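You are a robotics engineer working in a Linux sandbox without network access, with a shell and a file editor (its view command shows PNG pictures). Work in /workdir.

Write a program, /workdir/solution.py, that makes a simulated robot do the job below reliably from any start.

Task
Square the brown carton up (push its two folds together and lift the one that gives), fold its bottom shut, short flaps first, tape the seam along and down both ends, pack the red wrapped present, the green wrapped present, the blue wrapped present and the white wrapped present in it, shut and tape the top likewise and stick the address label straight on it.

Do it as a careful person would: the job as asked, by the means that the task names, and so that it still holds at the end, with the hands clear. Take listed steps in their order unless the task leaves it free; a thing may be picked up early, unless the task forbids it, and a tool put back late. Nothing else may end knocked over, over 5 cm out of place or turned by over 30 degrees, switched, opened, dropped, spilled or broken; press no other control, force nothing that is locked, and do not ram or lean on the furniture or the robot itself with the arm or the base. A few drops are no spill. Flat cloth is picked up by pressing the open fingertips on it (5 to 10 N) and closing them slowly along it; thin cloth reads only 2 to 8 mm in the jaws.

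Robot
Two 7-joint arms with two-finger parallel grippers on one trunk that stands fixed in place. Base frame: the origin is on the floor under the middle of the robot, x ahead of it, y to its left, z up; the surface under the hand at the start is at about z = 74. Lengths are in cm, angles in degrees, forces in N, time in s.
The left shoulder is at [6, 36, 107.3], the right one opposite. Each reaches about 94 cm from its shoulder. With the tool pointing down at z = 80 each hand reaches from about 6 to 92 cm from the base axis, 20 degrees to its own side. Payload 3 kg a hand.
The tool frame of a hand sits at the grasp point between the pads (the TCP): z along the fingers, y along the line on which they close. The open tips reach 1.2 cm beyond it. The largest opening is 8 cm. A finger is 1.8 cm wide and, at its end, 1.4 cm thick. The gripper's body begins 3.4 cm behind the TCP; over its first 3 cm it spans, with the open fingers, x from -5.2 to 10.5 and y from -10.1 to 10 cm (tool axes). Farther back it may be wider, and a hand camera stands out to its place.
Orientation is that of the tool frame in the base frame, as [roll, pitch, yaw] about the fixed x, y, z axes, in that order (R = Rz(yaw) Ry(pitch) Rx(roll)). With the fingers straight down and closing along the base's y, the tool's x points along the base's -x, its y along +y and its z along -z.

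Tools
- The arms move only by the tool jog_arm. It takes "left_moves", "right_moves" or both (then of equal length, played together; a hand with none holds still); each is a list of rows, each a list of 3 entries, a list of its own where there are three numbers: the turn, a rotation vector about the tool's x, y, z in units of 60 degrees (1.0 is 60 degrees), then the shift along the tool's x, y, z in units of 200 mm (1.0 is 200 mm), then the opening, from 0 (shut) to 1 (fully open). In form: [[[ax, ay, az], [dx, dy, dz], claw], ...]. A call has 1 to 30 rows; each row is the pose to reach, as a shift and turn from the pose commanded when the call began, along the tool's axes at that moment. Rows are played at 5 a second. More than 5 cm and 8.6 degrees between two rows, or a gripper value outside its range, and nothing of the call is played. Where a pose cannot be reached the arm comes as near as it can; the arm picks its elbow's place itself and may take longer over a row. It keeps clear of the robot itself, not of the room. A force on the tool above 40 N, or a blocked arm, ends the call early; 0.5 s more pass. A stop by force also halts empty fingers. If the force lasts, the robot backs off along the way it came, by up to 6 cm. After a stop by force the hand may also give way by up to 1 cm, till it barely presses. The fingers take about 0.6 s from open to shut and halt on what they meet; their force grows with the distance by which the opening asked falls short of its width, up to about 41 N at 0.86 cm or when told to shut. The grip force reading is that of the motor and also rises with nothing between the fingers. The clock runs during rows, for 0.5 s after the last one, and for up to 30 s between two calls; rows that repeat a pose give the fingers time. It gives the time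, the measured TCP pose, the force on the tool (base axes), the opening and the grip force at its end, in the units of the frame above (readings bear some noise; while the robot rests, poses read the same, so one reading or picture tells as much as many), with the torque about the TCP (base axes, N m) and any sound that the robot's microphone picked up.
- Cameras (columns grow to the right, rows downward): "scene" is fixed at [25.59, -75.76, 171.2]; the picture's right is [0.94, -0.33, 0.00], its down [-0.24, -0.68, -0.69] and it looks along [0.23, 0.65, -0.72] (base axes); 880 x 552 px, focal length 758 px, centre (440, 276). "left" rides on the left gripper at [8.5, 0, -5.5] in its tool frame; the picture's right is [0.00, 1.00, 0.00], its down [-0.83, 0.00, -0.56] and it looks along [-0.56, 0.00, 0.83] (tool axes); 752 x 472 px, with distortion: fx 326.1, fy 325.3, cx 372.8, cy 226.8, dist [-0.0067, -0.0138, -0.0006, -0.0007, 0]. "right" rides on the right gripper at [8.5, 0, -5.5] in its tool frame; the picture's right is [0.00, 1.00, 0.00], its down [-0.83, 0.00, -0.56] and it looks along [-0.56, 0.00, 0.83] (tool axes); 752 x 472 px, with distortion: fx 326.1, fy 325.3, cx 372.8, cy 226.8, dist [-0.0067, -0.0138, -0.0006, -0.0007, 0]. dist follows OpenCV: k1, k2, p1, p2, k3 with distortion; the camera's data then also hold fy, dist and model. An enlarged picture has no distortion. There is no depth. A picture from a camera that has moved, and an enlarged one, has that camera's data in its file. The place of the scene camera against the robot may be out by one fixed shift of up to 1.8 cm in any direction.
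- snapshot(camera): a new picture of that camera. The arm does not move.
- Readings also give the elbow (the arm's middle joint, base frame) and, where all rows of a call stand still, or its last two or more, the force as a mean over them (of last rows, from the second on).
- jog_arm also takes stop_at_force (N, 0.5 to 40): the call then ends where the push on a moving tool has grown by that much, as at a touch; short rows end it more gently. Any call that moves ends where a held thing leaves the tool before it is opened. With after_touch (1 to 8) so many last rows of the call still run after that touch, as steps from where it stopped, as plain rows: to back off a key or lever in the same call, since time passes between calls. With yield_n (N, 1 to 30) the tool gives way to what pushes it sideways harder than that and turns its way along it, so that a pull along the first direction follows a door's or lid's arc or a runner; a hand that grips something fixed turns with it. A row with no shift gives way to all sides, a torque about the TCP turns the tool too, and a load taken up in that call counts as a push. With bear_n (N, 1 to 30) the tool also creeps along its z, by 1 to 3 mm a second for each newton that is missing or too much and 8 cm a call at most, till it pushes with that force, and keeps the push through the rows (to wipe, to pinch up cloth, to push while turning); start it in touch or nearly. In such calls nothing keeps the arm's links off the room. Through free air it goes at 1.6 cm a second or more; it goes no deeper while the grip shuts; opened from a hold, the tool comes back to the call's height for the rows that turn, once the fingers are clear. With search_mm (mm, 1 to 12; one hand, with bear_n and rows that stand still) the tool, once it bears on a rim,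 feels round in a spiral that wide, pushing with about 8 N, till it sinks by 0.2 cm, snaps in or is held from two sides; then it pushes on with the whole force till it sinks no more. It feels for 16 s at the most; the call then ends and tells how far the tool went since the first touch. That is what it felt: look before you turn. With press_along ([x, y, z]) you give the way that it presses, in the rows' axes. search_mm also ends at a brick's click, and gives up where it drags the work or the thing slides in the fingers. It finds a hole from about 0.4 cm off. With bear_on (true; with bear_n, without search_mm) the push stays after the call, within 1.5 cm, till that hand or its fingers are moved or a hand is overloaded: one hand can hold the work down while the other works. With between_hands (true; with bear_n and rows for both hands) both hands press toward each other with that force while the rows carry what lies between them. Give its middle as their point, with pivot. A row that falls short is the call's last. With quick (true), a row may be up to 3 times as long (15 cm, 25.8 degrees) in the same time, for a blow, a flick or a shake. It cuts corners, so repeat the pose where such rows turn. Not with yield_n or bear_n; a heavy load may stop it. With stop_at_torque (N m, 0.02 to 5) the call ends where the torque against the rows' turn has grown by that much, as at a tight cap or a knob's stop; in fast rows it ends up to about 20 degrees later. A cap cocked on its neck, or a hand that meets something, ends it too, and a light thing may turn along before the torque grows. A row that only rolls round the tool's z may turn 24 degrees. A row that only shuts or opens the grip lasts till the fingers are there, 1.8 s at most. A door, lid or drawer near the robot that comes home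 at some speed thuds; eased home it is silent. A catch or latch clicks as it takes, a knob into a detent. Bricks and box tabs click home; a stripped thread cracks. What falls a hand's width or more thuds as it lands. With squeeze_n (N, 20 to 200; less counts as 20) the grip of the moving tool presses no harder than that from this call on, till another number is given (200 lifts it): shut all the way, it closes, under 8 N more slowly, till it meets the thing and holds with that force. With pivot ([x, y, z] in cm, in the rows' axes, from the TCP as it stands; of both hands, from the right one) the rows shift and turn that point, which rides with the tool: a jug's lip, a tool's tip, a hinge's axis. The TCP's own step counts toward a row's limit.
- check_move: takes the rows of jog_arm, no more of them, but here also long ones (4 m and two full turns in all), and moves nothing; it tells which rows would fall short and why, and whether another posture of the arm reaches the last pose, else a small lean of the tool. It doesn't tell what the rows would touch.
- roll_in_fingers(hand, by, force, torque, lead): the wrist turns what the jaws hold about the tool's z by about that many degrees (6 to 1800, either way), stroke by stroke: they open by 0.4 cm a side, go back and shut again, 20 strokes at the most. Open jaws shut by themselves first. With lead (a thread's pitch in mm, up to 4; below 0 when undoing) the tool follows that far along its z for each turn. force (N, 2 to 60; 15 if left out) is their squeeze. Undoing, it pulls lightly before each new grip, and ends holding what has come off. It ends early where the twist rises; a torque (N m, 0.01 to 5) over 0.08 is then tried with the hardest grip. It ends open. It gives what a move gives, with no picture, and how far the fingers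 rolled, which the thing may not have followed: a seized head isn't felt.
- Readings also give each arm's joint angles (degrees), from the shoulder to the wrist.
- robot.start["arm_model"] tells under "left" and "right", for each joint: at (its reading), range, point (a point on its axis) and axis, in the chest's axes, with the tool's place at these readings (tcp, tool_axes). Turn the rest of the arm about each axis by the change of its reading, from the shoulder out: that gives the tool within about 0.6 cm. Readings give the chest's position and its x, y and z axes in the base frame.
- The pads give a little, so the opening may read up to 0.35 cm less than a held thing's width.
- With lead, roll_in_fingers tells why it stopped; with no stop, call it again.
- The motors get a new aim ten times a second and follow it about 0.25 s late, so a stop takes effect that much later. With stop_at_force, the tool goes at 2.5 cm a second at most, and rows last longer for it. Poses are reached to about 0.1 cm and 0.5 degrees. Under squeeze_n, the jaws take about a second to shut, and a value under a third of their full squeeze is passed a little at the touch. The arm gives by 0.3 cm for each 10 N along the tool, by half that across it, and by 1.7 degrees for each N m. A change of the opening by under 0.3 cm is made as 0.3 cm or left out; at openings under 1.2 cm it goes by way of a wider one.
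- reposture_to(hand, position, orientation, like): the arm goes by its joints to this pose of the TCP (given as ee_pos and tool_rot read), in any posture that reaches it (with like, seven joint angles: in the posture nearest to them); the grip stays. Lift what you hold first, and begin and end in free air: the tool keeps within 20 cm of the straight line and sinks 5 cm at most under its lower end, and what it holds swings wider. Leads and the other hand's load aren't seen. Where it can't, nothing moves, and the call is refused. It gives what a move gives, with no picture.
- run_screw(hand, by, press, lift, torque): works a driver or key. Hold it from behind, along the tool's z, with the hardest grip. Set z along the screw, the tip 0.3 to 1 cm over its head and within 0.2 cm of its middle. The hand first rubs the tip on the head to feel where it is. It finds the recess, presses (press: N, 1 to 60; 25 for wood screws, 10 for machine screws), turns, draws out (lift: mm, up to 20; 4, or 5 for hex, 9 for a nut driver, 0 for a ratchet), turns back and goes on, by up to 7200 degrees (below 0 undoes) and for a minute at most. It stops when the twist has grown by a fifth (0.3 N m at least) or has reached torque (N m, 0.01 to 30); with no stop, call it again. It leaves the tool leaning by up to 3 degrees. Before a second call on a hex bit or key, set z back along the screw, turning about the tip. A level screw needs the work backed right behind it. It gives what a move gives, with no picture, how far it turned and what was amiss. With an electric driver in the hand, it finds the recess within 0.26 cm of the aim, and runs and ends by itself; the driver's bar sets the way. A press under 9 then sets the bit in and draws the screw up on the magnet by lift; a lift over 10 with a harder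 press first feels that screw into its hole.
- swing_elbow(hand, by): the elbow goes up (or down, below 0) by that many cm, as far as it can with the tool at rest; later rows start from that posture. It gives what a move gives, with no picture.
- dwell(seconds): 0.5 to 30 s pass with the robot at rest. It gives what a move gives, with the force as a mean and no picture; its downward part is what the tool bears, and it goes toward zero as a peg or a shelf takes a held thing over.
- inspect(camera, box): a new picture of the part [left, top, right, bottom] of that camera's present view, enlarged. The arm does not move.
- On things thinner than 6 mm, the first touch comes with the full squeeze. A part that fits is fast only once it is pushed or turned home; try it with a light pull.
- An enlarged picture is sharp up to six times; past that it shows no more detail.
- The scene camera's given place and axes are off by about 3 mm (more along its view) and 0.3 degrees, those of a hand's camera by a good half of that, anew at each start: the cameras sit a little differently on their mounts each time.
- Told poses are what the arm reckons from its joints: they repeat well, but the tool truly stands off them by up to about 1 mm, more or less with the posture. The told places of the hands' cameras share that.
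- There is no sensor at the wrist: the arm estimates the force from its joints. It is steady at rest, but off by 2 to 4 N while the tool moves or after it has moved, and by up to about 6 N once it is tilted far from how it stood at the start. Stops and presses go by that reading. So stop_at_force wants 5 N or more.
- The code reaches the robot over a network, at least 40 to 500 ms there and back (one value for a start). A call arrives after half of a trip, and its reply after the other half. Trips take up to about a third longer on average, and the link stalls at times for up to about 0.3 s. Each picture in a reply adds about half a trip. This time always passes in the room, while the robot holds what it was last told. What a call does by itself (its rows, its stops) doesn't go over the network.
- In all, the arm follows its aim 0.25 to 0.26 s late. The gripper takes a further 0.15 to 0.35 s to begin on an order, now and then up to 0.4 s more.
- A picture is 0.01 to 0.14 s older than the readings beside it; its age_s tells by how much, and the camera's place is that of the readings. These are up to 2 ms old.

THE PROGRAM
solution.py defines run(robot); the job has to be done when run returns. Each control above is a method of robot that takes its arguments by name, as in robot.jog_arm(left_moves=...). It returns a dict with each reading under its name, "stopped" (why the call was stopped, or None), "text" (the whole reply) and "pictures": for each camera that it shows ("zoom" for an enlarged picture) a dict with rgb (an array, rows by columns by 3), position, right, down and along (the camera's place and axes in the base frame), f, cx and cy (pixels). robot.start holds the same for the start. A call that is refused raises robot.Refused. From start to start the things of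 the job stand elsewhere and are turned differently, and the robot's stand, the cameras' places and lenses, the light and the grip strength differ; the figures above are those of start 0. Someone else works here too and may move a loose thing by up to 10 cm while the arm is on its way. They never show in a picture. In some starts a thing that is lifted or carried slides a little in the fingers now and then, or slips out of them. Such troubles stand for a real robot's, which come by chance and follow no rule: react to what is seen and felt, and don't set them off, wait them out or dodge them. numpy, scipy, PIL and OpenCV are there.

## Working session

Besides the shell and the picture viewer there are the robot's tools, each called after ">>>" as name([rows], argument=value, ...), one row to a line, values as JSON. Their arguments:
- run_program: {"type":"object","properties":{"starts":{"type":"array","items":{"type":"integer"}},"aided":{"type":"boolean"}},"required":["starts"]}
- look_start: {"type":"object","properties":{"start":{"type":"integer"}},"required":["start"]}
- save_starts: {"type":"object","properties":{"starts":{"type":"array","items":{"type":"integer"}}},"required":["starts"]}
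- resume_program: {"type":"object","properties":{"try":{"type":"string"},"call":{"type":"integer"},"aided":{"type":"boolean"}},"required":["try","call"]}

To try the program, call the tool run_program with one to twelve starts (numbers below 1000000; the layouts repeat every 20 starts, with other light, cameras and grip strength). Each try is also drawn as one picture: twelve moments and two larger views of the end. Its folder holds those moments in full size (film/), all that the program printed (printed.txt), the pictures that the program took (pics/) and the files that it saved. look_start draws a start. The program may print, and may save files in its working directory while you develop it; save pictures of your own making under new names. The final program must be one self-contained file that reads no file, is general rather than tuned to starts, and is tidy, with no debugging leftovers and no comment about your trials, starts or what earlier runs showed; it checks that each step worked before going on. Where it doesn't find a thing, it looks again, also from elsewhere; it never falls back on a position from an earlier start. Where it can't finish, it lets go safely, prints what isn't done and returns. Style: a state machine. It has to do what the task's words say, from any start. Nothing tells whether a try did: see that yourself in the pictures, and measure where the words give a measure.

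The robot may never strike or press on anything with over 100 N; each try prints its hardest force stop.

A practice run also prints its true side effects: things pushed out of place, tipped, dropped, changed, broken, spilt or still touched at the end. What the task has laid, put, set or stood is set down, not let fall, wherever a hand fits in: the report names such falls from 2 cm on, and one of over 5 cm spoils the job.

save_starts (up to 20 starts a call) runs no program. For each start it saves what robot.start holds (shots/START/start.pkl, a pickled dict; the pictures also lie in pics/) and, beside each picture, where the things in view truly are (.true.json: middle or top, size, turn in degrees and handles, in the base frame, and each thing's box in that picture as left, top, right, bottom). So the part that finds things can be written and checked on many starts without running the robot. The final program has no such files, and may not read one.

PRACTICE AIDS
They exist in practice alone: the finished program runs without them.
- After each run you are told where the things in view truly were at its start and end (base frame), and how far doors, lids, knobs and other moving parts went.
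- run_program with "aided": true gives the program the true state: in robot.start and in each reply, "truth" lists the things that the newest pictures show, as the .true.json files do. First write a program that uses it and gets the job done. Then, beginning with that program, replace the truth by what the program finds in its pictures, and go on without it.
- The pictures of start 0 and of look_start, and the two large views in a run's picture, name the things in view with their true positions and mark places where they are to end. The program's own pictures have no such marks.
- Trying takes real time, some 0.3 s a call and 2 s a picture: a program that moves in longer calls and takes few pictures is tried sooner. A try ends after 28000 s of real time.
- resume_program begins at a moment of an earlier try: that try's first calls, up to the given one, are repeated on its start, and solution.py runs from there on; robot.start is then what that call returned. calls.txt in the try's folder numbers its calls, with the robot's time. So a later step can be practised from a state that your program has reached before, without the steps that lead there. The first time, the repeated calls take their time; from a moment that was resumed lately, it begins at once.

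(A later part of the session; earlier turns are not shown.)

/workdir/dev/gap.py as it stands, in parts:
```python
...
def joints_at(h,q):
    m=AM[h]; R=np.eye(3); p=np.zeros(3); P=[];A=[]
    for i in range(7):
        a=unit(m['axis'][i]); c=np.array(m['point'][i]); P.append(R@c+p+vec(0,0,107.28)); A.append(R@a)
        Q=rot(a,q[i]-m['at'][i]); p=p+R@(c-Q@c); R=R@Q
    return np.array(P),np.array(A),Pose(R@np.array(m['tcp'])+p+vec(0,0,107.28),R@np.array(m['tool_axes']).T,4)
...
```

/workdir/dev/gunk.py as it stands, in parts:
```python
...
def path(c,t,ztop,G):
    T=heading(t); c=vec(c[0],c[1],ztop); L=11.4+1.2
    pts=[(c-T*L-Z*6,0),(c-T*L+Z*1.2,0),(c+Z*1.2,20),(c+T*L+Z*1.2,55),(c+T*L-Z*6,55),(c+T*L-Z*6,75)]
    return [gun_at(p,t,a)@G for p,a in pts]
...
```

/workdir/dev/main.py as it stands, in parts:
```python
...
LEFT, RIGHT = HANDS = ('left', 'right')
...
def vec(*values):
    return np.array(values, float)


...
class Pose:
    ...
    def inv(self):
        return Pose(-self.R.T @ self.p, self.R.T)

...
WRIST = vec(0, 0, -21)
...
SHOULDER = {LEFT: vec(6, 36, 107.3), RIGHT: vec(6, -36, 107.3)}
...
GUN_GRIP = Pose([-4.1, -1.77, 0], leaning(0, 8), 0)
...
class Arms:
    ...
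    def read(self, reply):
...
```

```bash
cd /workdir
sed -n '/>pack #253/,$p' runs/064_start144/brief.txt | cut -c1-190 | head -40; cd dev; cat > /tmp/t.py <<'EOF'
import re,glob,sys
sys.path.insert(0,'/workdir/dev')
from gap import *
for r in sorted(glob.glob('/workdir/runs/06[0-4]*')):
    src=open(r+'/main_used.py').read().split('\n'); n=[i+1 for i,l in enumerate(src) if 'gun(-13.2, -1.8, 66)' in l][0]
    for l in open(r+'/log.txt'):
        if l.startswith('#') and re.search(r'tape:%d '%n,l) and ' r[' in l:
            q=eval(re.search(r'q(\[.*?\])',l).group(1)); o=re.search(r' o([\d.]+)',l).group(1)
            P,A,T=joints_at(RIGHT,q); g=T@GUN_GRIP.inv(); tail=g@vec(-15.3,-1.77,0); d=tail-SHOULDER[RIGHT]
            if np.hypot(*d[:2])<19: print(r[-12:],o,np.round(tail,1),'dist %.1f'%np.hypot(*d[:2]),'J2 axis',np.round(A[1][:2],1),'along %.1f'%(d@A[1]),'wrist %.1f'%np.linalg.norm(T@WRIST-SHOULDER[RIGHT]),q[:4])
EOF
python3 /tmp/t.py | sort -k7 -n | awk '{print}' | sed 's/  */ /g' | sort -t't' -k4 | head -40
```

```text
>pack #253 t572 
#265 ['pack:1769'] stopped in row 10 (left hand): the held thing left the tool; the commanded pose is now the measured one heard:thud
TROUBLE #265 pack stopped in row 10 (left hand): the held thing left the tool
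>look_again #265 t593 
 #268 carton [53.2,-15.3,34.6] z84 sh-2 L[-66,-74] S[3,-2] m0.81 | err [0.1,-0.0,0.0] 0.6 th88 [-65,-64,0,1]
>pack #268 t595 
 #284 carton [53.6,-17.2,29.3] z84 sh-1 L[-68,-66] S[2,-2] m0.88 | err [0.2,0.1,0.0] 0.3 th88 [-77,-63,0,1]
TROUBLE #285 pack the carton has moved
>look_again #288 t646 
 #291 carton [53.9,-18.3,27.5] z84 sh-2 L[52,-72] S[3,-2] m0.61 | err [0.2,-0.1,0.0] 0.5 th88 [-77,-63,0,1]
>open_long_flaps #291 t648 
 #298 carton [53.8,-18.3,27.4] z84 sh-2 L[-79,-74] S[3,-2] m0.80 | err [0.1,-0.1,0.0] 0.4 th88 [-77,-68,0,1]
>pack #298 t664 
 #311 carton [51.9,-18.3,43.2] z84 sh-2 L[-78,-70] S[4,-2] m0.92 | err [0.3,0.0,0.0] 0.2 th88 [-75,-68,0,1]
TROUBLE #312 pack the carton has moved
>look_again #315 t713 
 #318 carton [52.1,-18.6,43.0] z84 sh-2 L[-64,-76] S[4,-3] m0.81 | err [0.3,-0.1,0.0] -0.0 th88 [-62,-68,0,1]
>pack #318 t716 
 #331 carton [52.0,-18.4,42.8] z84 sh-1 L[-65,-70] S[5,-2] m0.90 | err [0.4,0.0,0.0] -0.2 th88 [-62,-68,0,1]
TROUBLE #335 pack the white present does not go in
>look_again #338 t778 
 #342 carton [52.1,-18.7,42.8] z84 sh-1 L[-65,-75] S[3,-2] m0.81 | err [0.2,-0.1,0.0] 0.8 th88 [-62,-68,0,1]
>pack #342 t782 
 #355 carton [52.0,-18.5,42.8] z84 sh-1 L[-67,-72] S[4,-2] m0.95 | err [0.3,0.1,0.0] -0.2 th88 [-64,-68,0,1]
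TROUBLE #359 pack the white present does not go in
>look_again #362 t844 
END #362 t844 real1900 elbow42/54 margin(0, 'lJ5#172') done6
064_start148 2.56 [ 14. -30. 105.2] dist 10.0 J2 axis [0.3 1. ] along 7.9 wrist 30.1 [-15, -6, -6, 163]
064_start144 2.2 [ 16.3 -34. 105.3] dist 10.5 J2 axis [0.3 0.9] along 5.4 wrist 33.6 [-20, -2, -5, 156]
064_start146 2.75 [ 14. -29. 105.1] dist 10.6 J2 axis [0.3 1. ] along 8.9 wrist 29.7 [-16, -7, -4, 164]
060_start108 2.18 [ 15.5 -31.2 105.1] dist 10.7 J2 axis [0.1 1. ] along 5.7 wrist 31.7 [-6, -4, -17, 160]
061_start126 2.21 [ 15.1 -29. 98.2] dist 11.5 J2 axis [-0.1 1. ] along 5.9 wrist 33.2 [7, 10, -23, 159]
062_start131 2.2 [ 15.4 -29.3 97.9] dist 11.6 J2 axis [-0.1 1. ] along 5.7 wrist 34.2 [6, 12, -20, 157]
062_start131 2.2 [ 15.8 -29.7 98.3] dist 11.7 J2 axis [-0.2 1. ] along 4.2 wrist 34.5 [12, 13, -26, 156]
061_start121 2.18 [ 14.1 -27.4 105.6] dist 11.8 J2 axis [-0.3 1. ] along 6.1 wrist 29.0 [16, -11, -35, 166]
063_start132 2.2 [ 14.9 -28.3 105.4] dist 11.8 J2 axis [0.2 1. ] along 9.4 wrist 30.3 [-12, -7, -6, 163]
064_start149 2.2 [ 15.3 -28.2 97.8] dist 12.1 J2 axis [0.6 0.8] along 11.7 wrist 31.5 [-34, 8, 9, 163]
063_start136 2.2 [ 15.7 -28. 105. ] dist 12.6 J2 axis [0.2 1. ] along 9.8 wrist 31.0 [-12, -6, -5, 162]
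060_start112 2.2 [ 14.1 -26.2 98.3] dist 12.7 J2 axis [-0.3 1. ] along 7.2 wrist 33.2 [16, 11, -21, 159]
060_start111 2.21 [ 15.8 -28. 97.8] dist 12.7 J2 axis [0. 1.] along 8.2 wrist 33.9 [-1, 10, -12, 158]
062_start137 2.2 [ 14. -26.1 105.4] dist 12.7 J2 axis [0.3 1. ] along 11.9 wrist 29.8 [-18, -7, 7, 164]
064_start151 2.2 [ 15.5 -27.4 104.7] dist 12.8 J2 axis [0.3 1. ] along 10.8 wrist 31.0 [-15, -5, 0, 162]
061_start126 2.21 [ 16.2 -27.8 105.7] dist 13.1 J2 axis [-0.1 1. ] along 6.7 wrist 31.5 [8, -6, -24, 161]
060_start109 2.21 [ 17.8 -29.7 105.2] dist 13.3 J2 axis [-0. 1.] along 5.9 wrist 33.6 [2, -2, -20, 157]
060_start109 2.21 [ 16.5 -27. 97.9] dist 13.9 J2 axis [0. 1.] along 9.2 wrist 33.4 [-1, 10, -14, 159]
064_start149 2.2 [ 17.1 -27.3 105.2] dist 14.1 J2 axis [0.4 0.9] along 12.4 wrist 31.1 [-23, -6, 4, 162]
062_start127 2.18 [ 15.4 -25.2 98. ] dist 14.3 J2 axis [0.2 1. ] along 12.5 wrist 32.0 [-12, 8, -1, 162]
061_start117 2.2 [ 15.8 -25.5 105.2] dist 14.4 J2 axis [-0.3 1. ] along 7.6 wrist 30.8 [15, -7, -27, 163]
062_start127 2.18 [ 17.7 -27.6 105.3] dist 14.4 J2 axis [0.4 0.9] along 12.3 wrist 33.1 [-23, -2, 9, 158]
061_start124 2.2 [ 18.6 -28.6 105.2] dist 14.6 J2 axis [0.1 1. ] along 9.1 wrist 33.8 [-8, -2, -9, 157]
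062_start131 2.2 [ 17.2 -26.7 105.3] dist 14.6 J2 axis [0.2 1. ] along 11.1 wrist 32.7 [-10, -3, -2, 159]
063_start130 2.21 [ 16.4 -25.6 105. ] dist 14.7 J2 axis [0.3 1. ] along 13.1 wrist 30.7 [-18, -7, 4, 163]
064_start150 2.21 [ 16.2 -25.3 105.2] dist 14.7 J2 axis [0.5 0.8] along 14.5 wrist 30.5 [-33, -7, 20, 163]
061_start116 2.2 [ 16.5 -25.2 97.9] dist 15.1 J2 axis [-0.2 1. ] along 9.0 wrist 32.9 [9, 10, -21, 160]
060_start107 2.21 [ 18.6 -27.5 105.2] dist 15.2 J2 axis [-0.2 1. ] along 6.4 wrist 33.9 [9, -2, -23, 157]
061_start116 2.2 [ 18.8 -27.7 105.5] dist 15.3 J2 axis [-0.2 1. ] along 4.9 wrist 33.9 [14, -3, -29, 157]
064_start145 2.2 [ 14.6 -23.1 105.3] dist 15.5 J2 axis [0.4 0.9] along 15.4 wrist 29.6 [-25, -9, 19, 165]
061_start124 2.2 [ 17.3 -25.1 97.7] dist 15.7 J2 axis [-0.3 0.9] along 6.6 wrist 33.4 [19, 12, -31, 159]
060_start107 2.21 [ 16.7 -23.5 98. ] dist 16.5 J2 axis [-0. 1.] along 12.5 wrist 32.6 [0, 9, -10, 161]
063_start129 2.21 [ 18.6 -25. 104.9] dist 16.7 J2 axis [0.4 0.9] along 15.2 wrist 31.4 [-24, -5, 8, 162]
060_start111 2.21 [ 19.2 -25.1 105.4] dist 17.1 J2 axis [-0.3 0.9] along 6.0 wrist 33.6 [19, -3, -30, 158]
060_start114 2.21 [ 17. -22.3 98. ] dist 17.6 J2 axis [-0.3 1. ] along 10.2 wrist 33.0 [16, 10, -22, 160]
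061_start120 2.21 [ 17.8 -22.1 105.1] dist 18.2 J2 axis [-0.3 1. ] along 9.8 wrist 32.8 [17, -4, -21, 160]
060_start114 2.21 [ 19.6 -23.8 105.2] dist 18.2 J2 axis [0.1 1. ] along 13.3 wrist 33.7 [-5, -2, -4, 158]
061_start119 2.24 [ 10.8 -36. 98.1] dist 4.8 J2 axis [0.2 1. ] along 0.9 wrist 32.3 [-11, 10, -18, 160]
064_start145 2.2 [ 11.7 -36.1 97.6] dist 5.7 J2 axis [0.5 0.9] along 2.5 wrist 33.0 [-27, 10, -6, 159]
061_start121 2.18 [ 12.5 -33. 98. ] dist 7.2 J2 axis [-0.2 1. ] along 1.6 wrist 32.8 [12, 12, -32, 159]
```

View /workdir/runs/064_start144/film.png

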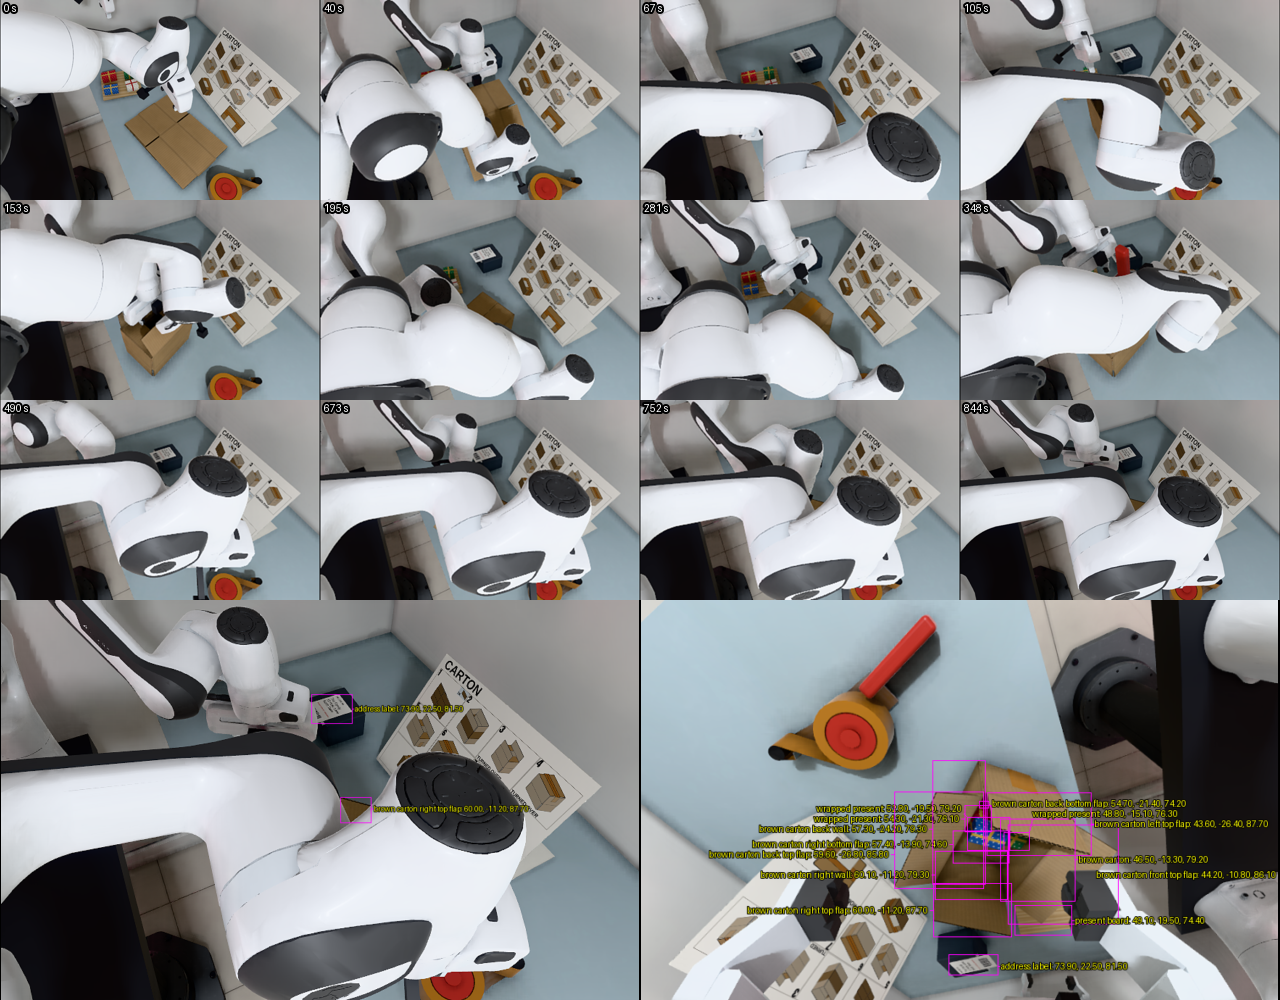

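```bash
cd /workdir; python3 /tmp/t.py | sed 's/  */ /g' | awk '$2>2.3 || /dist [0-9]\./' ; grep -h '^>raise_long' runs/064*/brief.txt | cut -c1-150; sed -n '/>pack #253/,/#336/p' runs/064_start144/log.txt | grep -v '^==\|snapshot' | sed 's/ q\[[^]]*\]//g; s/stopped in row.*/STOP/' | cut -c1-150 | grep ' l\[' | grep -v 'views_across\|open_long' | awk 'NR>3' | head -48; grep -n "^PRESENTS" -A2 src/p3*
```

```text
060_start108 2.18 [ 14. -33.5 97.7] dist 8.4 J2 axis [0.2 1. ] along 4.1 wrist 34.1 [-12, 12, -11, 157]
061_start117 2.2 [ 14.2 -32.8 97.8] dist 8.8 J2 axis [0.1 1. ] along 4.1 wrist 34.1 [-7, 11, -13, 157]
061_start119 2.2 [ 14.4 -32.4 105.6] dist 9.1 J2 axis [0.1 1. ] along 4.5 wrist 31.0 [-6, -6, -20, 161]
061_start119 2.24 [ 10.8 -36. 98.1] dist 4.8 J2 axis [0.2 1. ] along 0.9 wrist 32.3 [-11, 10, -18, 160]
061_start121 2.18 [ 12.5 -33. 98. ] dist 7.2 J2 axis [-0.2 1. ] along 1.6 wrist 32.8 [12, 12, -32, 159]
062_start137 2.2 [ 13.1 -34.3 97.9] dist 7.3 J2 axis [0.1 1. ] along 2.7 wrist 33.9 [-8, 12, -12, 157]
063_start128 2.79 [ 13.2 -30.8 105.7] dist 8.9 J2 axis [0.3 1. ] along 6.9 wrist 29.3 [-16, -8, -8, 164]
064_start141 3.37 [ 10.8 -30. 105.6] dist 7.6 J2 axis [0.1 1. ] along 6.2 wrist 26.8 [-3, -12, -23, 169]
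064_start141 2.84 [ 11.3 -30.8 105.2] dist 7.4 J2 axis [-0. 1.] along 5.0 wrist 27.9 [2, -11, -27, 167]
064_start144 2.23 [ 15.3 -33.6 105.4] dist 9.6 J2 axis [0.5 0.9] along 6.4 wrist 32.4 [-28, -3, 2, 158]
064_start145 2.2 [ 11.7 -36.1 97.6] dist 5.7 J2 axis [0.5 0.9] along 2.5 wrist 33.0 [-27, 10, -6, 159]
064_start146 2.75 [ 14. -29. 105.1] dist 10.6 J2 axis [0.3 1. ] along 8.9 wrist 29.7 [-16, -7, -4, 164]
064_start146 2.31 [ 13. -32.5 97.9] dist 7.8 J2 axis [0.7 0.7] along 7.4 wrist 32.3 [-45, 10, 16, 161]
064_start148 2.56 [ 14. -30. 105.2] dist 10.0 J2 axis [0.3 1. ] along 7.9 wrist 30.1 [-15, -6, -6, 163]
064_start151 2.2 [ 13. -33. 97.6] dist 7.6 J2 axis [0.5 0.9] along 5.8 wrist 33.3 [-27, 10, 6, 159]
>raise_long_flaps #244 t541 r[-0.1,-2.1,2.3]t3 g[-0.0,3.7,2.3]t0 b[-0.1,-3.7,5.3]t3 w[-0.1,3.6,5.8]t0
>raise_long_flaps #229 t448 r[-0.8,-1.6,2.3]t3 g[-0.2,3.7,2.3]t0 b[-0.0,-3.6,5.3]t3 w[-0.1,3.6,5.8]t0
>raise_long_flaps #253 t530 r[0.1,-3.4,2.1]t0 g[0.1,3.7,2.3]t0 b[0.1,-3.5,5.2]t0 w[0.0,3.7,5.8]t0
>raise_long_flaps #261 t545 r[0.2,-3.7,2.1]t0 g[0.3,3.4,2.3]t0 b[0.2,-3.8,5.2]t0 w[0.2,3.4,5.8]t0
>raise_long_flaps #229 t445 r[-0.1,-3.5,2.1]t0 g[-0.0,3.7,2.2]t0 b[0.0,-3.4,5.1]t0 w[0.1,3.6,5.7]t0
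>raise_long_flaps #254 t582 r[-0.3,-3.4,2.1]t0 g[-0.2,4.0,2.3]t0 b[-0.0,-3.1,5.2]t0 w[-0.1,4.0,5.8]t0
>raise_long_flaps #235 t467 r[-0.1,-3.4,2.1]t0 g[0.0,3.7,2.3]t0 b[0.0,-3.5,5.2]t0 w[0.0,3.7,5.8]t0
>raise_long_flaps #229 t512 r[-0.0,-3.4,2.1]t0 g[-0.2,3.8,2.3]t0 b[-0.1,-3.7,5.2]t0 w[-0.0,3.6,5.8]t0
>raise_long_flaps #226 t522 r[0.1,-3.2,2.1]t0 g[0.1,3.7,2.2]t0 b[0.2,-3.7,5.2]t0 w[0.1,3.6,5.7]t0
>raise_long_flaps #226 t496 r[-0.2,-3.4,2.1]t0 g[-0.1,3.6,2.3]t0 b[-0.2,-3.1,5.2]t0 w[-0.1,3.6,5.8]t0
#259 t583  reach_for:1729 pack:1755 | l[54.0,14.5,81.4] F[-1,-1,0] o7.99 g0
#261 t585  pack:1761 | l[53.9,14.4,80.5] F[0,-1,0] o6.19 g0
#262 t587  pack:1762 | l[53.9,14.4,77.4] F[-1,-1,0] o6.19 g0
#263 t589  pack:1765 | l[53.9,14.4,77.4] F[-1,-1,0] o4.61 g18
#264 t590  pack:1768 | l[53.9,14.4,80.4] F[0,-1,-2] o4.61 g18
#265 t593  pack:1769 | l[52.8,1.2,99.0] F[-1,0,-1] o3.28 g0 STOP
#270 t602  reach_for:1728 pack:1755 | l[53.9,14.4,90.5] F[-1,-2,0] o7.99 g0
#271 t603  reach_for:1729 pack:1755 | l[53.9,14.4,90.5] F[-2,-1,0] o7.99 g0
#273 t606  reach_for:1728 pack:1755 | l[53.6,5.4,89.6] F[-1,-1,-1] o7.99 g0
#274 t607  reach_for:1729 pack:1755 | l[53.6,5.4,89.6] F[-1,-1,-1] o7.99 g0
#276 t609  reach_for:1728 pack:1755 | l[53.6,5.3,89.6] F[0,0,0] o7.99 g0
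#277 t610  reach_for:1729 pack:1755 | l[53.7,5.3,80.8] F[-1,0,4] o7.99 g0
#279 t612  pack:1761 | l[53.6,5.2,79.7] F[-1,0,3] o6.19 g0
#280 t614  pack:1762 | l[53.6,5.4,76.8] F[0,0,5] o6.19 g0
#281 t616  pack:1765 | l[53.6,5.4,76.7] F[-1,1,4] o4.61 g18
#282 t618  pack:1768 | l[53.6,5.4,79.6] F[-1,-1,-1] o4.61 g17
#283 t621  pack:1769 | l[51.7,-13.1,98.9] F[1,1,0] o4.61 g18
#285 t638  pack:1767 | l[53.6,5.3,76.7] F[0,2,4] o4.61 g18 | r[47.6,-43.2,112.0] F[2,0,0] o7.99 g0
#286 t640  let_go:1870 | l[53.6,5.3,76.7] F[0,1,4] o6.08 g0
#287 t643  let_go:1870 | l[54.4,4.7,82.5] F[-1,0,-1] o6.08 g0
#288 t646  let_go:1870 | l[54.4,4.7,96.0] F[0,0,-2] o6.08 g0
#300 t670  reach_for:1728 pack:1755 | l[53.5,5.4,89.6] F[0,0,0] o7.99 g0
#301 t671  reach_for:1729 pack:1755 | l[53.6,5.4,89.6] F[0,0,0] o7.99 g0
#303 t673  reach_for:1728 pack:1755 | l[53.6,5.5,89.6] F[0,0,0] o7.99 g0
#304 t674  reach_for:1729 pack:1755 | l[53.7,5.5,80.6] F[-1,0,-1] o7.99 g0
#306 t678  pack:1761 | l[52.2,5.3,79.6] F[1,0,0] o7.31 g0
#307 t680  pack:1762 | l[52.2,5.3,76.6] F[-1,0,0] o7.31 g0
#308 t682  pack:1765 | l[52.2,5.3,76.6] F[-1,0,1] o5.62 g18
#309 t683  pack:1768 | l[52.2,5.3,79.6] F[0,0,-2] o5.62 g19
#310 t687  pack:1769 | l[52.7,-15.9,99.0] F[1,1,-2] o5.62 g18
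#312 t706  pack:1767 | l[52.2,5.3,76.6] F[-2,0,2] o5.62 g18 | r[48.2,-46.2,111.9] F[1,-1,0] o7.99 g0
#313 t707  let_go:1870 | l[52.2,5.3,76.6] F[-2,0,0] o7.09 g0
#314 t710  let_go:1870 | l[51.7,4.4,82.5] F[0,2,-2] o7.09 g0
#315 t713  let_go:1870 | l[51.7,4.5,96.0] F[0,0,-1] o7.09 g0
#320 t723  reach_for:1728 pack:1755 | l[52.2,5.3,89.6] F[0,0,0] o7.99 g0
#321 t724  reach_for:1729 pack:1755 | l[52.1,5.3,89.6] F[0,0,0] o7.99 g0
#323 t726  reach_for:1728 pack:1755 | l[52.2,5.3,89.6] F[0,1,-1] o7.99 g0
#324 t727  reach_for:1729 pack:1755 | l[52.3,5.4,80.6] F[-1,0,0] o7.99 g0
#326 t729  pack:1761 | l[52.3,5.4,79.6] F[0,0,1] o7.16 g0
#327 t731  pack:1762 | l[52.3,5.4,76.7] F[-1,0,-1] o7.16 g0
#328 t733  pack:1765 | l[52.3,5.4,76.6] F[-1,0,-1] o5.62 g18
#329 t734  pack:1768 | l[52.3,5.4,79.6] F[-1,0,-2] o5.62 g19
#330 t738  pack:1769 | l[50.4,-16.5,99.0] F[0,1,-1] o5.62 g18
#332 t741  pack:1771 | l[50.3,-16.6,90.1] F[0,-1,-1] o5.62 g18
#333 t745  pack:1772 | l[50.4,-16.5,83.2] F[0,0,1] o5.62 g19 STOP
#334 t752  pack:1767 | l[50.2,-16.5,99.0] F[0,-1,-2] o5.62 g18 | r[46.6,-46.4,112.0] F[1,-1,0] o7.99 g0
#335 t770  pack:1767 | l[52.2,5.3,76.6] F[0,0,0] o5.62 g18 | r[46.6,-46.4,112.0] F[2,0,1] o7.99 g0
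#336 t772  let_go:1870 | l[52.2,5.3,76.6] F[0,0,-1] o7.09 g0
5:PRESENTS = {'red': (7.0, 4.4, 3.4), 'green': (5.0, 5.0, 3.8), 'blue': (6.6, 4.0, 2.8), 'white': (5.6, 4.6, 3.2)}
6-Present = namedtuple('Present', 'frame size')
7-BOARD = box((-9.5, 9.5), (-8.5, 8.5), (0, 0.8))
```

```bash
cd /workdir; ls -d runs/0{4[4-9],5*,6*} | wc -l; grep -H "left the tool" runs/0[4-6]*/brief.txt | grep -v TROUBLE | sed 's/runs.//; s/.brief.txt//; s/the held thing.*one//; s/stopped in//' | cut -c1-120; grep -h TROUBLE runs/06[0-4]*/brief.txt | cut -d' ' -f3- | sed 's/row [0-9]*//' | cut -c1-70 | sort | uniq -c | sort -rn; sed -n '/>fetch_gun/,/>take_gun/p' runs/064_start146/brief.txt | cut -c1-200; grep -B3 -A4 TROUBLE runs/064_start150/brief.txt | cut -c1-160
```

```text
63
048_start5:#143 ['pack:1359']  row 5 (left hand): 
059_start100:#101 ['take_gun:1262']  row 5 (right hand): 
059_start106:#94 ['tape:1295']  row 4 (right hand):  heard:thud
061_start120:#181 ['pack:1539']  row 2 (left hand): 
061_start120:#331 ['tape:1394']  row 14 (right hand):  heard:thud
061_start121:#354 ['put_gun_back:1422', 'check_taped:1427']  row 7 (right hand):  heard:thud
061_start122:#123 ['tape:1395']  row 5 (right hand):  heard:thud
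061_start123:#84 ['take_gun:1339']  row 6 (right hand): 
061_start123:#317 ['tape:1394']  row 13 (right hand): 
061_start124:#345 ['lay_gun_down:1321', 'put_gun_back:1423']  row 5 (right hand): 
062_start128:#181 ['tape:1540']  row 3 (right hand): 
062_start128:#245 ['let_go:1804']  row 18 (right hand):  heard:thud
062_start130:#79 ['turn_carton:1359', 'fold_long_flaps:1387']  row 16 (right hand): 
062_start134:#151 ['tape:1541']  row 4 (right hand):  heard:thud
062_start136:#180 ['tape:1540']  row 1 (right hand): 
062_start136:#239 ['tape:1542']  row 14 (right hand):  heard:thud
063_start128:#170 ['take_gun:1475']  row 8 (right hand): 
064_start141:#91 ['take_gun:1476']  row 7 (right hand): 
064_start143:#205 ['pack:1769']  row 4 (left hand): 
064_start144:#265 ['pack:1769']  row 10 (left hand):  heard:thud
064_start146:#167 ['pack:1769']  row 4 (left hand): 
064_start146:#316 ['carry_gun:1601', 'run_tape:1617']  row 13 (right hand): 
     30 tape the tape gun is not held as it should be
      8 tape stopped in  (right hand): the held thing left the tool
      8 look_again the carton is not seen as expected
      6 take_label the label was not found
      5 hold_flaps_shut the long flaps are not shut
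      5 fetch_gun the tape gun was not found
      4 tape the tape did not stick to the wall
      4 stand_up left hand out of reach, approached as far as the arm can
      4 pack stopped in  (left hand): the held thing left the tool
      4 fetch_gun stopped in  (right hand): the force on the tool passed its l
      3 turn_over left hand out of reach, approached as far as the arm can
      3 take_label stopped in  (left hand): the force on the tool passed its l
      3 take_label stopped in  (left hand): the arm was blocked (forearm on so
      3 take_label left hand out of reach, approached as far as the arm can
      3 take_gun stopped in  (right hand): the held thing left the tool
      3 stand_up the flat carton was not found
      3 pack the hand met the blue present too early
      3 pack the green present was not found
      3 look_again left hand out of reach, approached as far as the arm can
      3 fetch_gun stopped in  (left hand): the arm was blocked (forearm on som
      2 pack the white present does not go in
      2 pack the carton has moved
      2 fold_long_flaps stopped in  (left hand): the force on the tool passed 
      2 fold_long_flaps left hand out of reach, approached as far as the arm c
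      2 check_taped stopped in  (right hand): the held thing left the tool
      1 tape the roller is caught
      1 take_label stopped in  (left hand): the arm was blocked
      1 stick_label left hand out of reach, approached as far as the arm can
      1 square stopped in  (left hand): the force on the tool passed its limit
      1 raise_long_flaps left hand out of reach, approached as far as the arm 
      1 pack left hand out of reach, approached as far as the arm can
      1 open_long_flaps stopped in  (left hand): the force on the tool passed 
      1 look_again stopped in  (left hand): the arm was blocked (forearm on so
      1 fold_long_flaps the left long flap did not follow
      1 fold_long_flaps stopped in  (right hand): the held thing left the tool
      1 fetch_gun the tape gun had to be moved
      1 fetch_gun stopped in  (right hand): the arm was blocked (forearm on so
      1 check_taped the tape does not cover the seam
>fetch_gun #320 t754 
 #330 fallen [61.8,-44.5,76.4] x[1.0,-0.05,0.07] z[0.06,-0.03,-1.0] true ([61.6, -44.8, 76.7], -4.0, 176) [326, 328, 330] 1s
 #334 fallen [61.7,-44.5,77.0] x[0.99,-0.05,0.09] z[0.09,0.01,-1.0] true ([61.6, -44.8, 76.7], -4.0, 176) [326, 328, 330, 334] 0s
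TROUBLE #345 fetch_gun the tape gun had to be moved
>look_again #345 t830 
>fetch_gun #345 t830 
 #354 fallen [59.4,-46.2,76.7] x[0.96,-0.26,0.01] z[-0.0,0.01,1.0] true ([59.2, -46.4, 76.9], -15.0, 0) [350, 352, 354] 1s
>look_again #354 t846 
 #357 carton [50.5,-21.6,17.9] z84 sh-0 L[37,40] S[90,90] m0.82 | err [-0.1,-0.2,0.0] -0.1 th87 [39,40,88,88]
>hold_flaps_shut #357 t852 
 #361 carton [50.2,-21.3,17.0] z84 sh-3 L[90,90] S[90,90] m0.99 | err [-0.3,0.2,0.0] -1.0 th87 [90,90,90,90]
>take_gun #361 t862 
>fold_long_flaps #250 t579 
 #258 carton [59.6,-8.2,-0.6] z84 sh-3 L[-11,-4] S[68,63] m0.71 | err [-0.2,0.0,0.0] -0.6 th87 [-10,-7,62,63]
#264 gap 2.1 box-f1
TROUBLE #269 fold_long_flaps the left long flap did not follow
>look_again #273 t639 
 #277 carton [59.6,-7.7,0.7] z84 sh-2 L[31,38] S[70,62] m0.74 | err [-0.2,0.4,0.0] 0.7 th87 [31,40,88,88]
>hold_flaps_shut #277 t644 
 #281 carton [59.1,-7.8,0.5] z84 sh-2 L[90,89] S[90,90] m0.84 | err [-0.8,0.3,0.0] 0.5 th87 [90,90,90,90]ls: cannot access 'runs/04[4-9]': No such file or directory
```

```bash
cd /workdir; cat tools/plan.py; sed -n '/^def present_solid/,$p' src/p3*.py; sed -n '1,60p' src/p4*.py
```

```text
import sys,time,pickle; sys.path.insert(0,'/workdir/dev')
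import kin, lib, numpy as np
from main import *
W=pickle.load(open('/workdir/dev/scenes.pkl','rb'))
L=lambda P: lib.Pose(P.p,P.R)
def start(h,c):
    P=overlook(SIGN[h],c,112); return kin.ik(h,L(P),[0,10,20 if h==LEFT else 0,115,0,55,-50 if h==LEFT else -65],it=100)[0]
def chk(h,c,ps):
    q,w=kin.follow(h,[L(p) for p in ps],start(h,c),verbose=False); return '%s%.0f'%('!' if w[0]>.2 or w[1]>1 else '',w[2])
last={}
b0=Scene.best_place
def bp(self,poses,solids,yaws,wish):
    p=b0(self,poses,solids,yaws,wish); pts=level(*p,0)@cloud(solids + [solid for _, pose in poses for solid in hand_at(pose)]); c=self.clearances(pts)
    names=['feed','lab','board','gh','groll','gnose']+list(self.presents)+['wall','leaf']
    r=[np.linalg.norm(level(*p,0)@P@(-21*Z)-SHOULDER[h]) for h,P in poses]
    last['s']='%s c%.1f %s r%.0f-%.0f'%(str(p.round().astype(int).tolist()).replace(' ',''),c.min(),names[c.argmin()],min(r),max(r)); return p
Scene.best_place=bp
if __name__=='__main__':
  for n,(s,f) in sorted(W.items()):
    t=time.time(); p=s.place_for_squaring(f); o=['%d e%.0f'%(n,s.edge)]; p=p.p
    tape=[gun_on_lid(*a)@GUN_GRIP for a in ((0,8,0,-22.7),(0,-3.5,0,-22.7),(0,-3.5,0,-10.7),(14.5,4,0),(12,-5,0),(12,1,0),(2,1,0),(-6,1,20),(-11.4,1,40),(-12,-1,66),(-11.5,-5,66),(-12,-5,36),(-15,-5,30))]
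    for z in (ON_FLAPS,ON_BOTTOM):
        if z==ON_BOTTOM: s.presents={}
        F=s.place_for_taping(z,p); p=F.p; o+=['|',last['s'],chk(RIGHT,p,[Pose([p[0],-40,108],down(0))]+F@tape)]
        if z==ON_FLAPS: o+=[chk(h,p,F.at_height(0)@[squeeze_wall(SIGN[h],z,t,g) for z,t,g in ((100,0,4),(85,0,0),(92.5,0,0),(92.5,60,0),(92.5,120,0),(92.5,180,0),(80.7,180,0),(100,180,8))]) for h in HANDS]
    print(*o,flush=True)
def present_solid(size):
    return box((-size[0] / 2, size[0] / 2), (-size[1] / 2, size[1] / 2), (0, size[2]))


def ribbon_samples(size):
    """Points on a present's two ribbons (weight below 0) and beside them, from its middle, with their normals."""
    points, normals, weights = [], [], []
    for band, run, face in ((0, 1, 2), (1, 0, 2), (0, 2, 1), (1, 2, 0)):
        along = np.arange(0.8 if run < 2 else 0.25, size[run] / 2 - 0.25, 0.5)
        for weight, across in ((-2, (-0.2, 0, 0.2)), (1, (-0.9, -0.7, -0.5, 0.5, 0.7, 0.9))):
            grid = box(across, np.r_[-along, along], (-size[face] / 2, size[face] / 2))
            points.append(grid[:, np.argsort((band, run, face))])
            normals.append(np.sign(grid[:, 2:]) * np.eye(3)[face])
            weights.append(np.full(len(grid), weight))
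    return np.concatenate(points), np.concatenate(normals), np.concatenate(weights)


def present_match(view, paper, pose, size, ribbons):
    """How well the ribbons and the outline of a present with its middle at this pose lie on the paper, 1 at best."""
    points, normals, weights = ribbons
    weights = weights * np.maximum(normals @ unit(pose.inv() @ view.position), 0)
    match = weights @ sample(paper, view.project(pose @ points)) / abs(weights).sum() / 2
    for sign in (1, -1):
        corners = view.project(pose @ (CORNERS * (np.array(size) / 2 - 0.25 * sign)))
        hull = cv2.convexHull(np.float32(corners))[:, 0]
        sides = np.roll(hull, -1, 0) - hull
        outline = sample(paper, hull[:, None] + np.arange(0.05, 1, 0.1)[:, None] * sides[:, None])
        match += sign * np.average(outline.mean(1), weights=np.hypot(*sides.T)) / 4
    return match


def find_present(view, name, board, taken):
    """The present as it lies, also on its side or end: the frame under its middle and its size in that frame."""
    size, paper = PRESENTS[name], np.where(view.seen, wrapping(view, name), np.float32(-1))
    plan, ribbons = without(plan_view([view], lambda _: paper + 1, TABLE + 2.5) - 1, taken), ribbon_samples(size)
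    if name == 'white':
        red_ribbon = plan_view([view], lambda _: wrapping(view, 'red'), TABLE + 2.5) > 0
        plan[cv2.dilate(np.uint8(red_ribbon), np.ones((5 * MAP_RES,) * 2)) == 0] = -1
    for _ in range(3):
        blob, _ = spot(plan, [(-0.4, drum(0, 0, 5, (0,))), (1, drum(0, 0, 2.5, (0,)))], (0,))
        rows, columns = np.nonzero((plan > 0) & (np.hypot(MAP_X[:, None] - blob[0], MAP_Y - blob[1]) < 6))
        if len(rows) < 3 * MAP_RES ** 2:
            break
        blob[:2] = MAP_X[rows].mean(), MAP_Y[columns].mean()
        ray, tries = vec(*blob[:2], TABLE + 2.5) - view.position, []
        for tumble in (np.eye(3), rot(X, 90), rot(Y, 90)):
            lying = abs(tumble @ size)

            def foot(p):
                on_board = (abs(board.inv() @ vec(*p[:2], TABLE)) < BOARD[-1])[:2].all()
                return level(*p, TABLE + on_board * BOARD[-1, 2])

            def match(p):
                return present_match(view, paper, foot(p) @ Pose(lying[2] / 2 * Z, tumble), size, ribbons)
            middle = view.position + ray * (foot(blob).p[2] + lying[2] / 2 - view.position[2]) / ray[2]
            starts = (*middle[:2], 0) + box((-0.7, 0, 0.7), (-0.7, 0, 0.7), range(0, 180, 15))
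            for start in sorted(starts, key=match)[-3:]:
                place, score = climb(match, start, (0.4, 0.4, 8))
                tries.append((score, Present(foot(place), lying)))
            score, present = max(tries, key=lambda result: result[0])
            if score > 0.66:
                break
        if score > 0.45:
            return present
        plan = without(plan, [drum(*blob[:2], 3, (0,))])
    return None


def hand_solids(opening):
    """Convex pieces of a gripper in its tool frame: fingers, body, box, camera, wrist."""
    half = opening / 2
    finger = np.vstack([box((-0.9, 0.9), (half, half + 1.4), (1.2,)), box((-1, 1), (half, half + 2.9), (-3.4,))])
    camera = np.array([(x, y, z) for x, z in ((7.5, -6.1), (9.3, -4.9), (10.9, -6.9), (9, -9)) for y in (-1.6, 1.6)])
    return [finger, finger * (1, -1, 1), box((-1.9, 1.9), (-10.1, 10.1), (-10.5, -3.4)),
            box((-5.4, -1.9), (-3, 3), (-8.3, -4.3)), camera, drum(0, 0, 4.4, (-29.5, -11))]


def hand_at(pose):
    return pose @ hand_solids(pose.opening or 0)


# ---------------------------------------------------------------- the carton
# Its frame lies in the middle of the upper short creases, x along the long walls. Flap angles count inward
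# from upright. Side +1 is the long flap at +y, end +1 the short flap at +x.

HALF_LENGTH, HALF_WIDTH, SKIN, FLAP = 11.2, 7.7, 0.2, 7.5
LONG_CREASE, LID, FLUTES_PER_CM = 0.35, 0.6, 1.3
ON_FLAPS, ON_BOTTOM = TABLE + 17.3, TABLE + 9.95


class Carton:
    """The standing carton: its frame, its shear and the angles of its upper flaps."""

    def __init__(self, frame, shear=0, long=(0, 0), short=(0, 0)):
        self.frame, self.shear = frame, shear
        self.long, self.short = dict(zip((1, -1), long)), dict(zip((1, -1), short))

    @classmethod
    def of(cls, params, z):
        return cls(level(*params[:3], z), params[3], params[4:6], params[6:8])

    def params(self):
        return vec(*self.frame.p[:2], self.frame.yaw, self.shear, *self.long.values(), *self.short.values())

    def flap(self, index, angle):
        """(frame, solid) of an upper flap at this angle: the long ones at +y and -y, the short ones at +x and -x."""
        sign, across = (1, -1)[index % 2], heading(90 - self.shear)
        crease, axis, half_width = ((sign * HALF_WIDTH * across + LONG_CREASE * Z, -sign * X, 11) if index < 2
                                    else (sign * HALF_LENGTH * X, sign * across, 7.3))
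        frame = Pose(crease, rot(axis, -angle) @ np.column_stack([axis, np.cross(Z, axis), Z]))
        return self.frame @ frame, box((-half_width, half_width), (-SKIN, SKIN), (0, FLAP))

    def parts(self):
        """(frame, solid) of the body and the flaps."""
        body = box((-HALF_LENGTH - SKIN, HALF_LENGTH + SKIN), (-HALF_WIDTH - SKIN, HALF_WIDTH + SKIN),
                   (TABLE - self.frame.p[2], LONG_CREASE)) @ np.array([X, heading(90 - self.shear), Z])
        return [(self.frame, body)] + [self.flap(*flap) for flap in enumerate(self.params()[4:])]

    def solids(self):
        return [frame @ solid for frame, solid in self.parts()]

    def between_short_flaps(self, y):
        """The x of the middle of the gap between the short flaps."""
        return FLAP * (sin(self.short[-1]) - sin(self.short[1])) / 2 + y * sin(np.clip(self.shear, -3, 3))

    def placed(self, frame):
        return Carton(frame, self.shear, self.long.values(), self.short.values())


def flutes(view, frame, solid):
    """How strongly the flutes of the card, which show only in a cut edge, show along this flap's free edge."""
    if unit(frame.inv() @ view.position - FLAP * Z)[2] < 0.1:
        return 0
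    x = np.linspace(-1, 1, 4)[:, None] * (solid[-1, 0] - 2.8) + np.linspace(-2.3, 2.3, 47)
    light = sample(view.light, view.project(frame @ (x[..., None] * X + FLAP * Z)))
    light = (light - light.mean(1, keepdims=True)) * np.hanning(47)
    finer, at, coarser = (abs(np.mean(light * np.exp(2j * np.pi * x * (FLUTES_PER_CM + detuning)), 1))
                          for detuning in (0.45, 0, -0.45))
    return np.median(4 * at - 2 * (finer + coarser))
```

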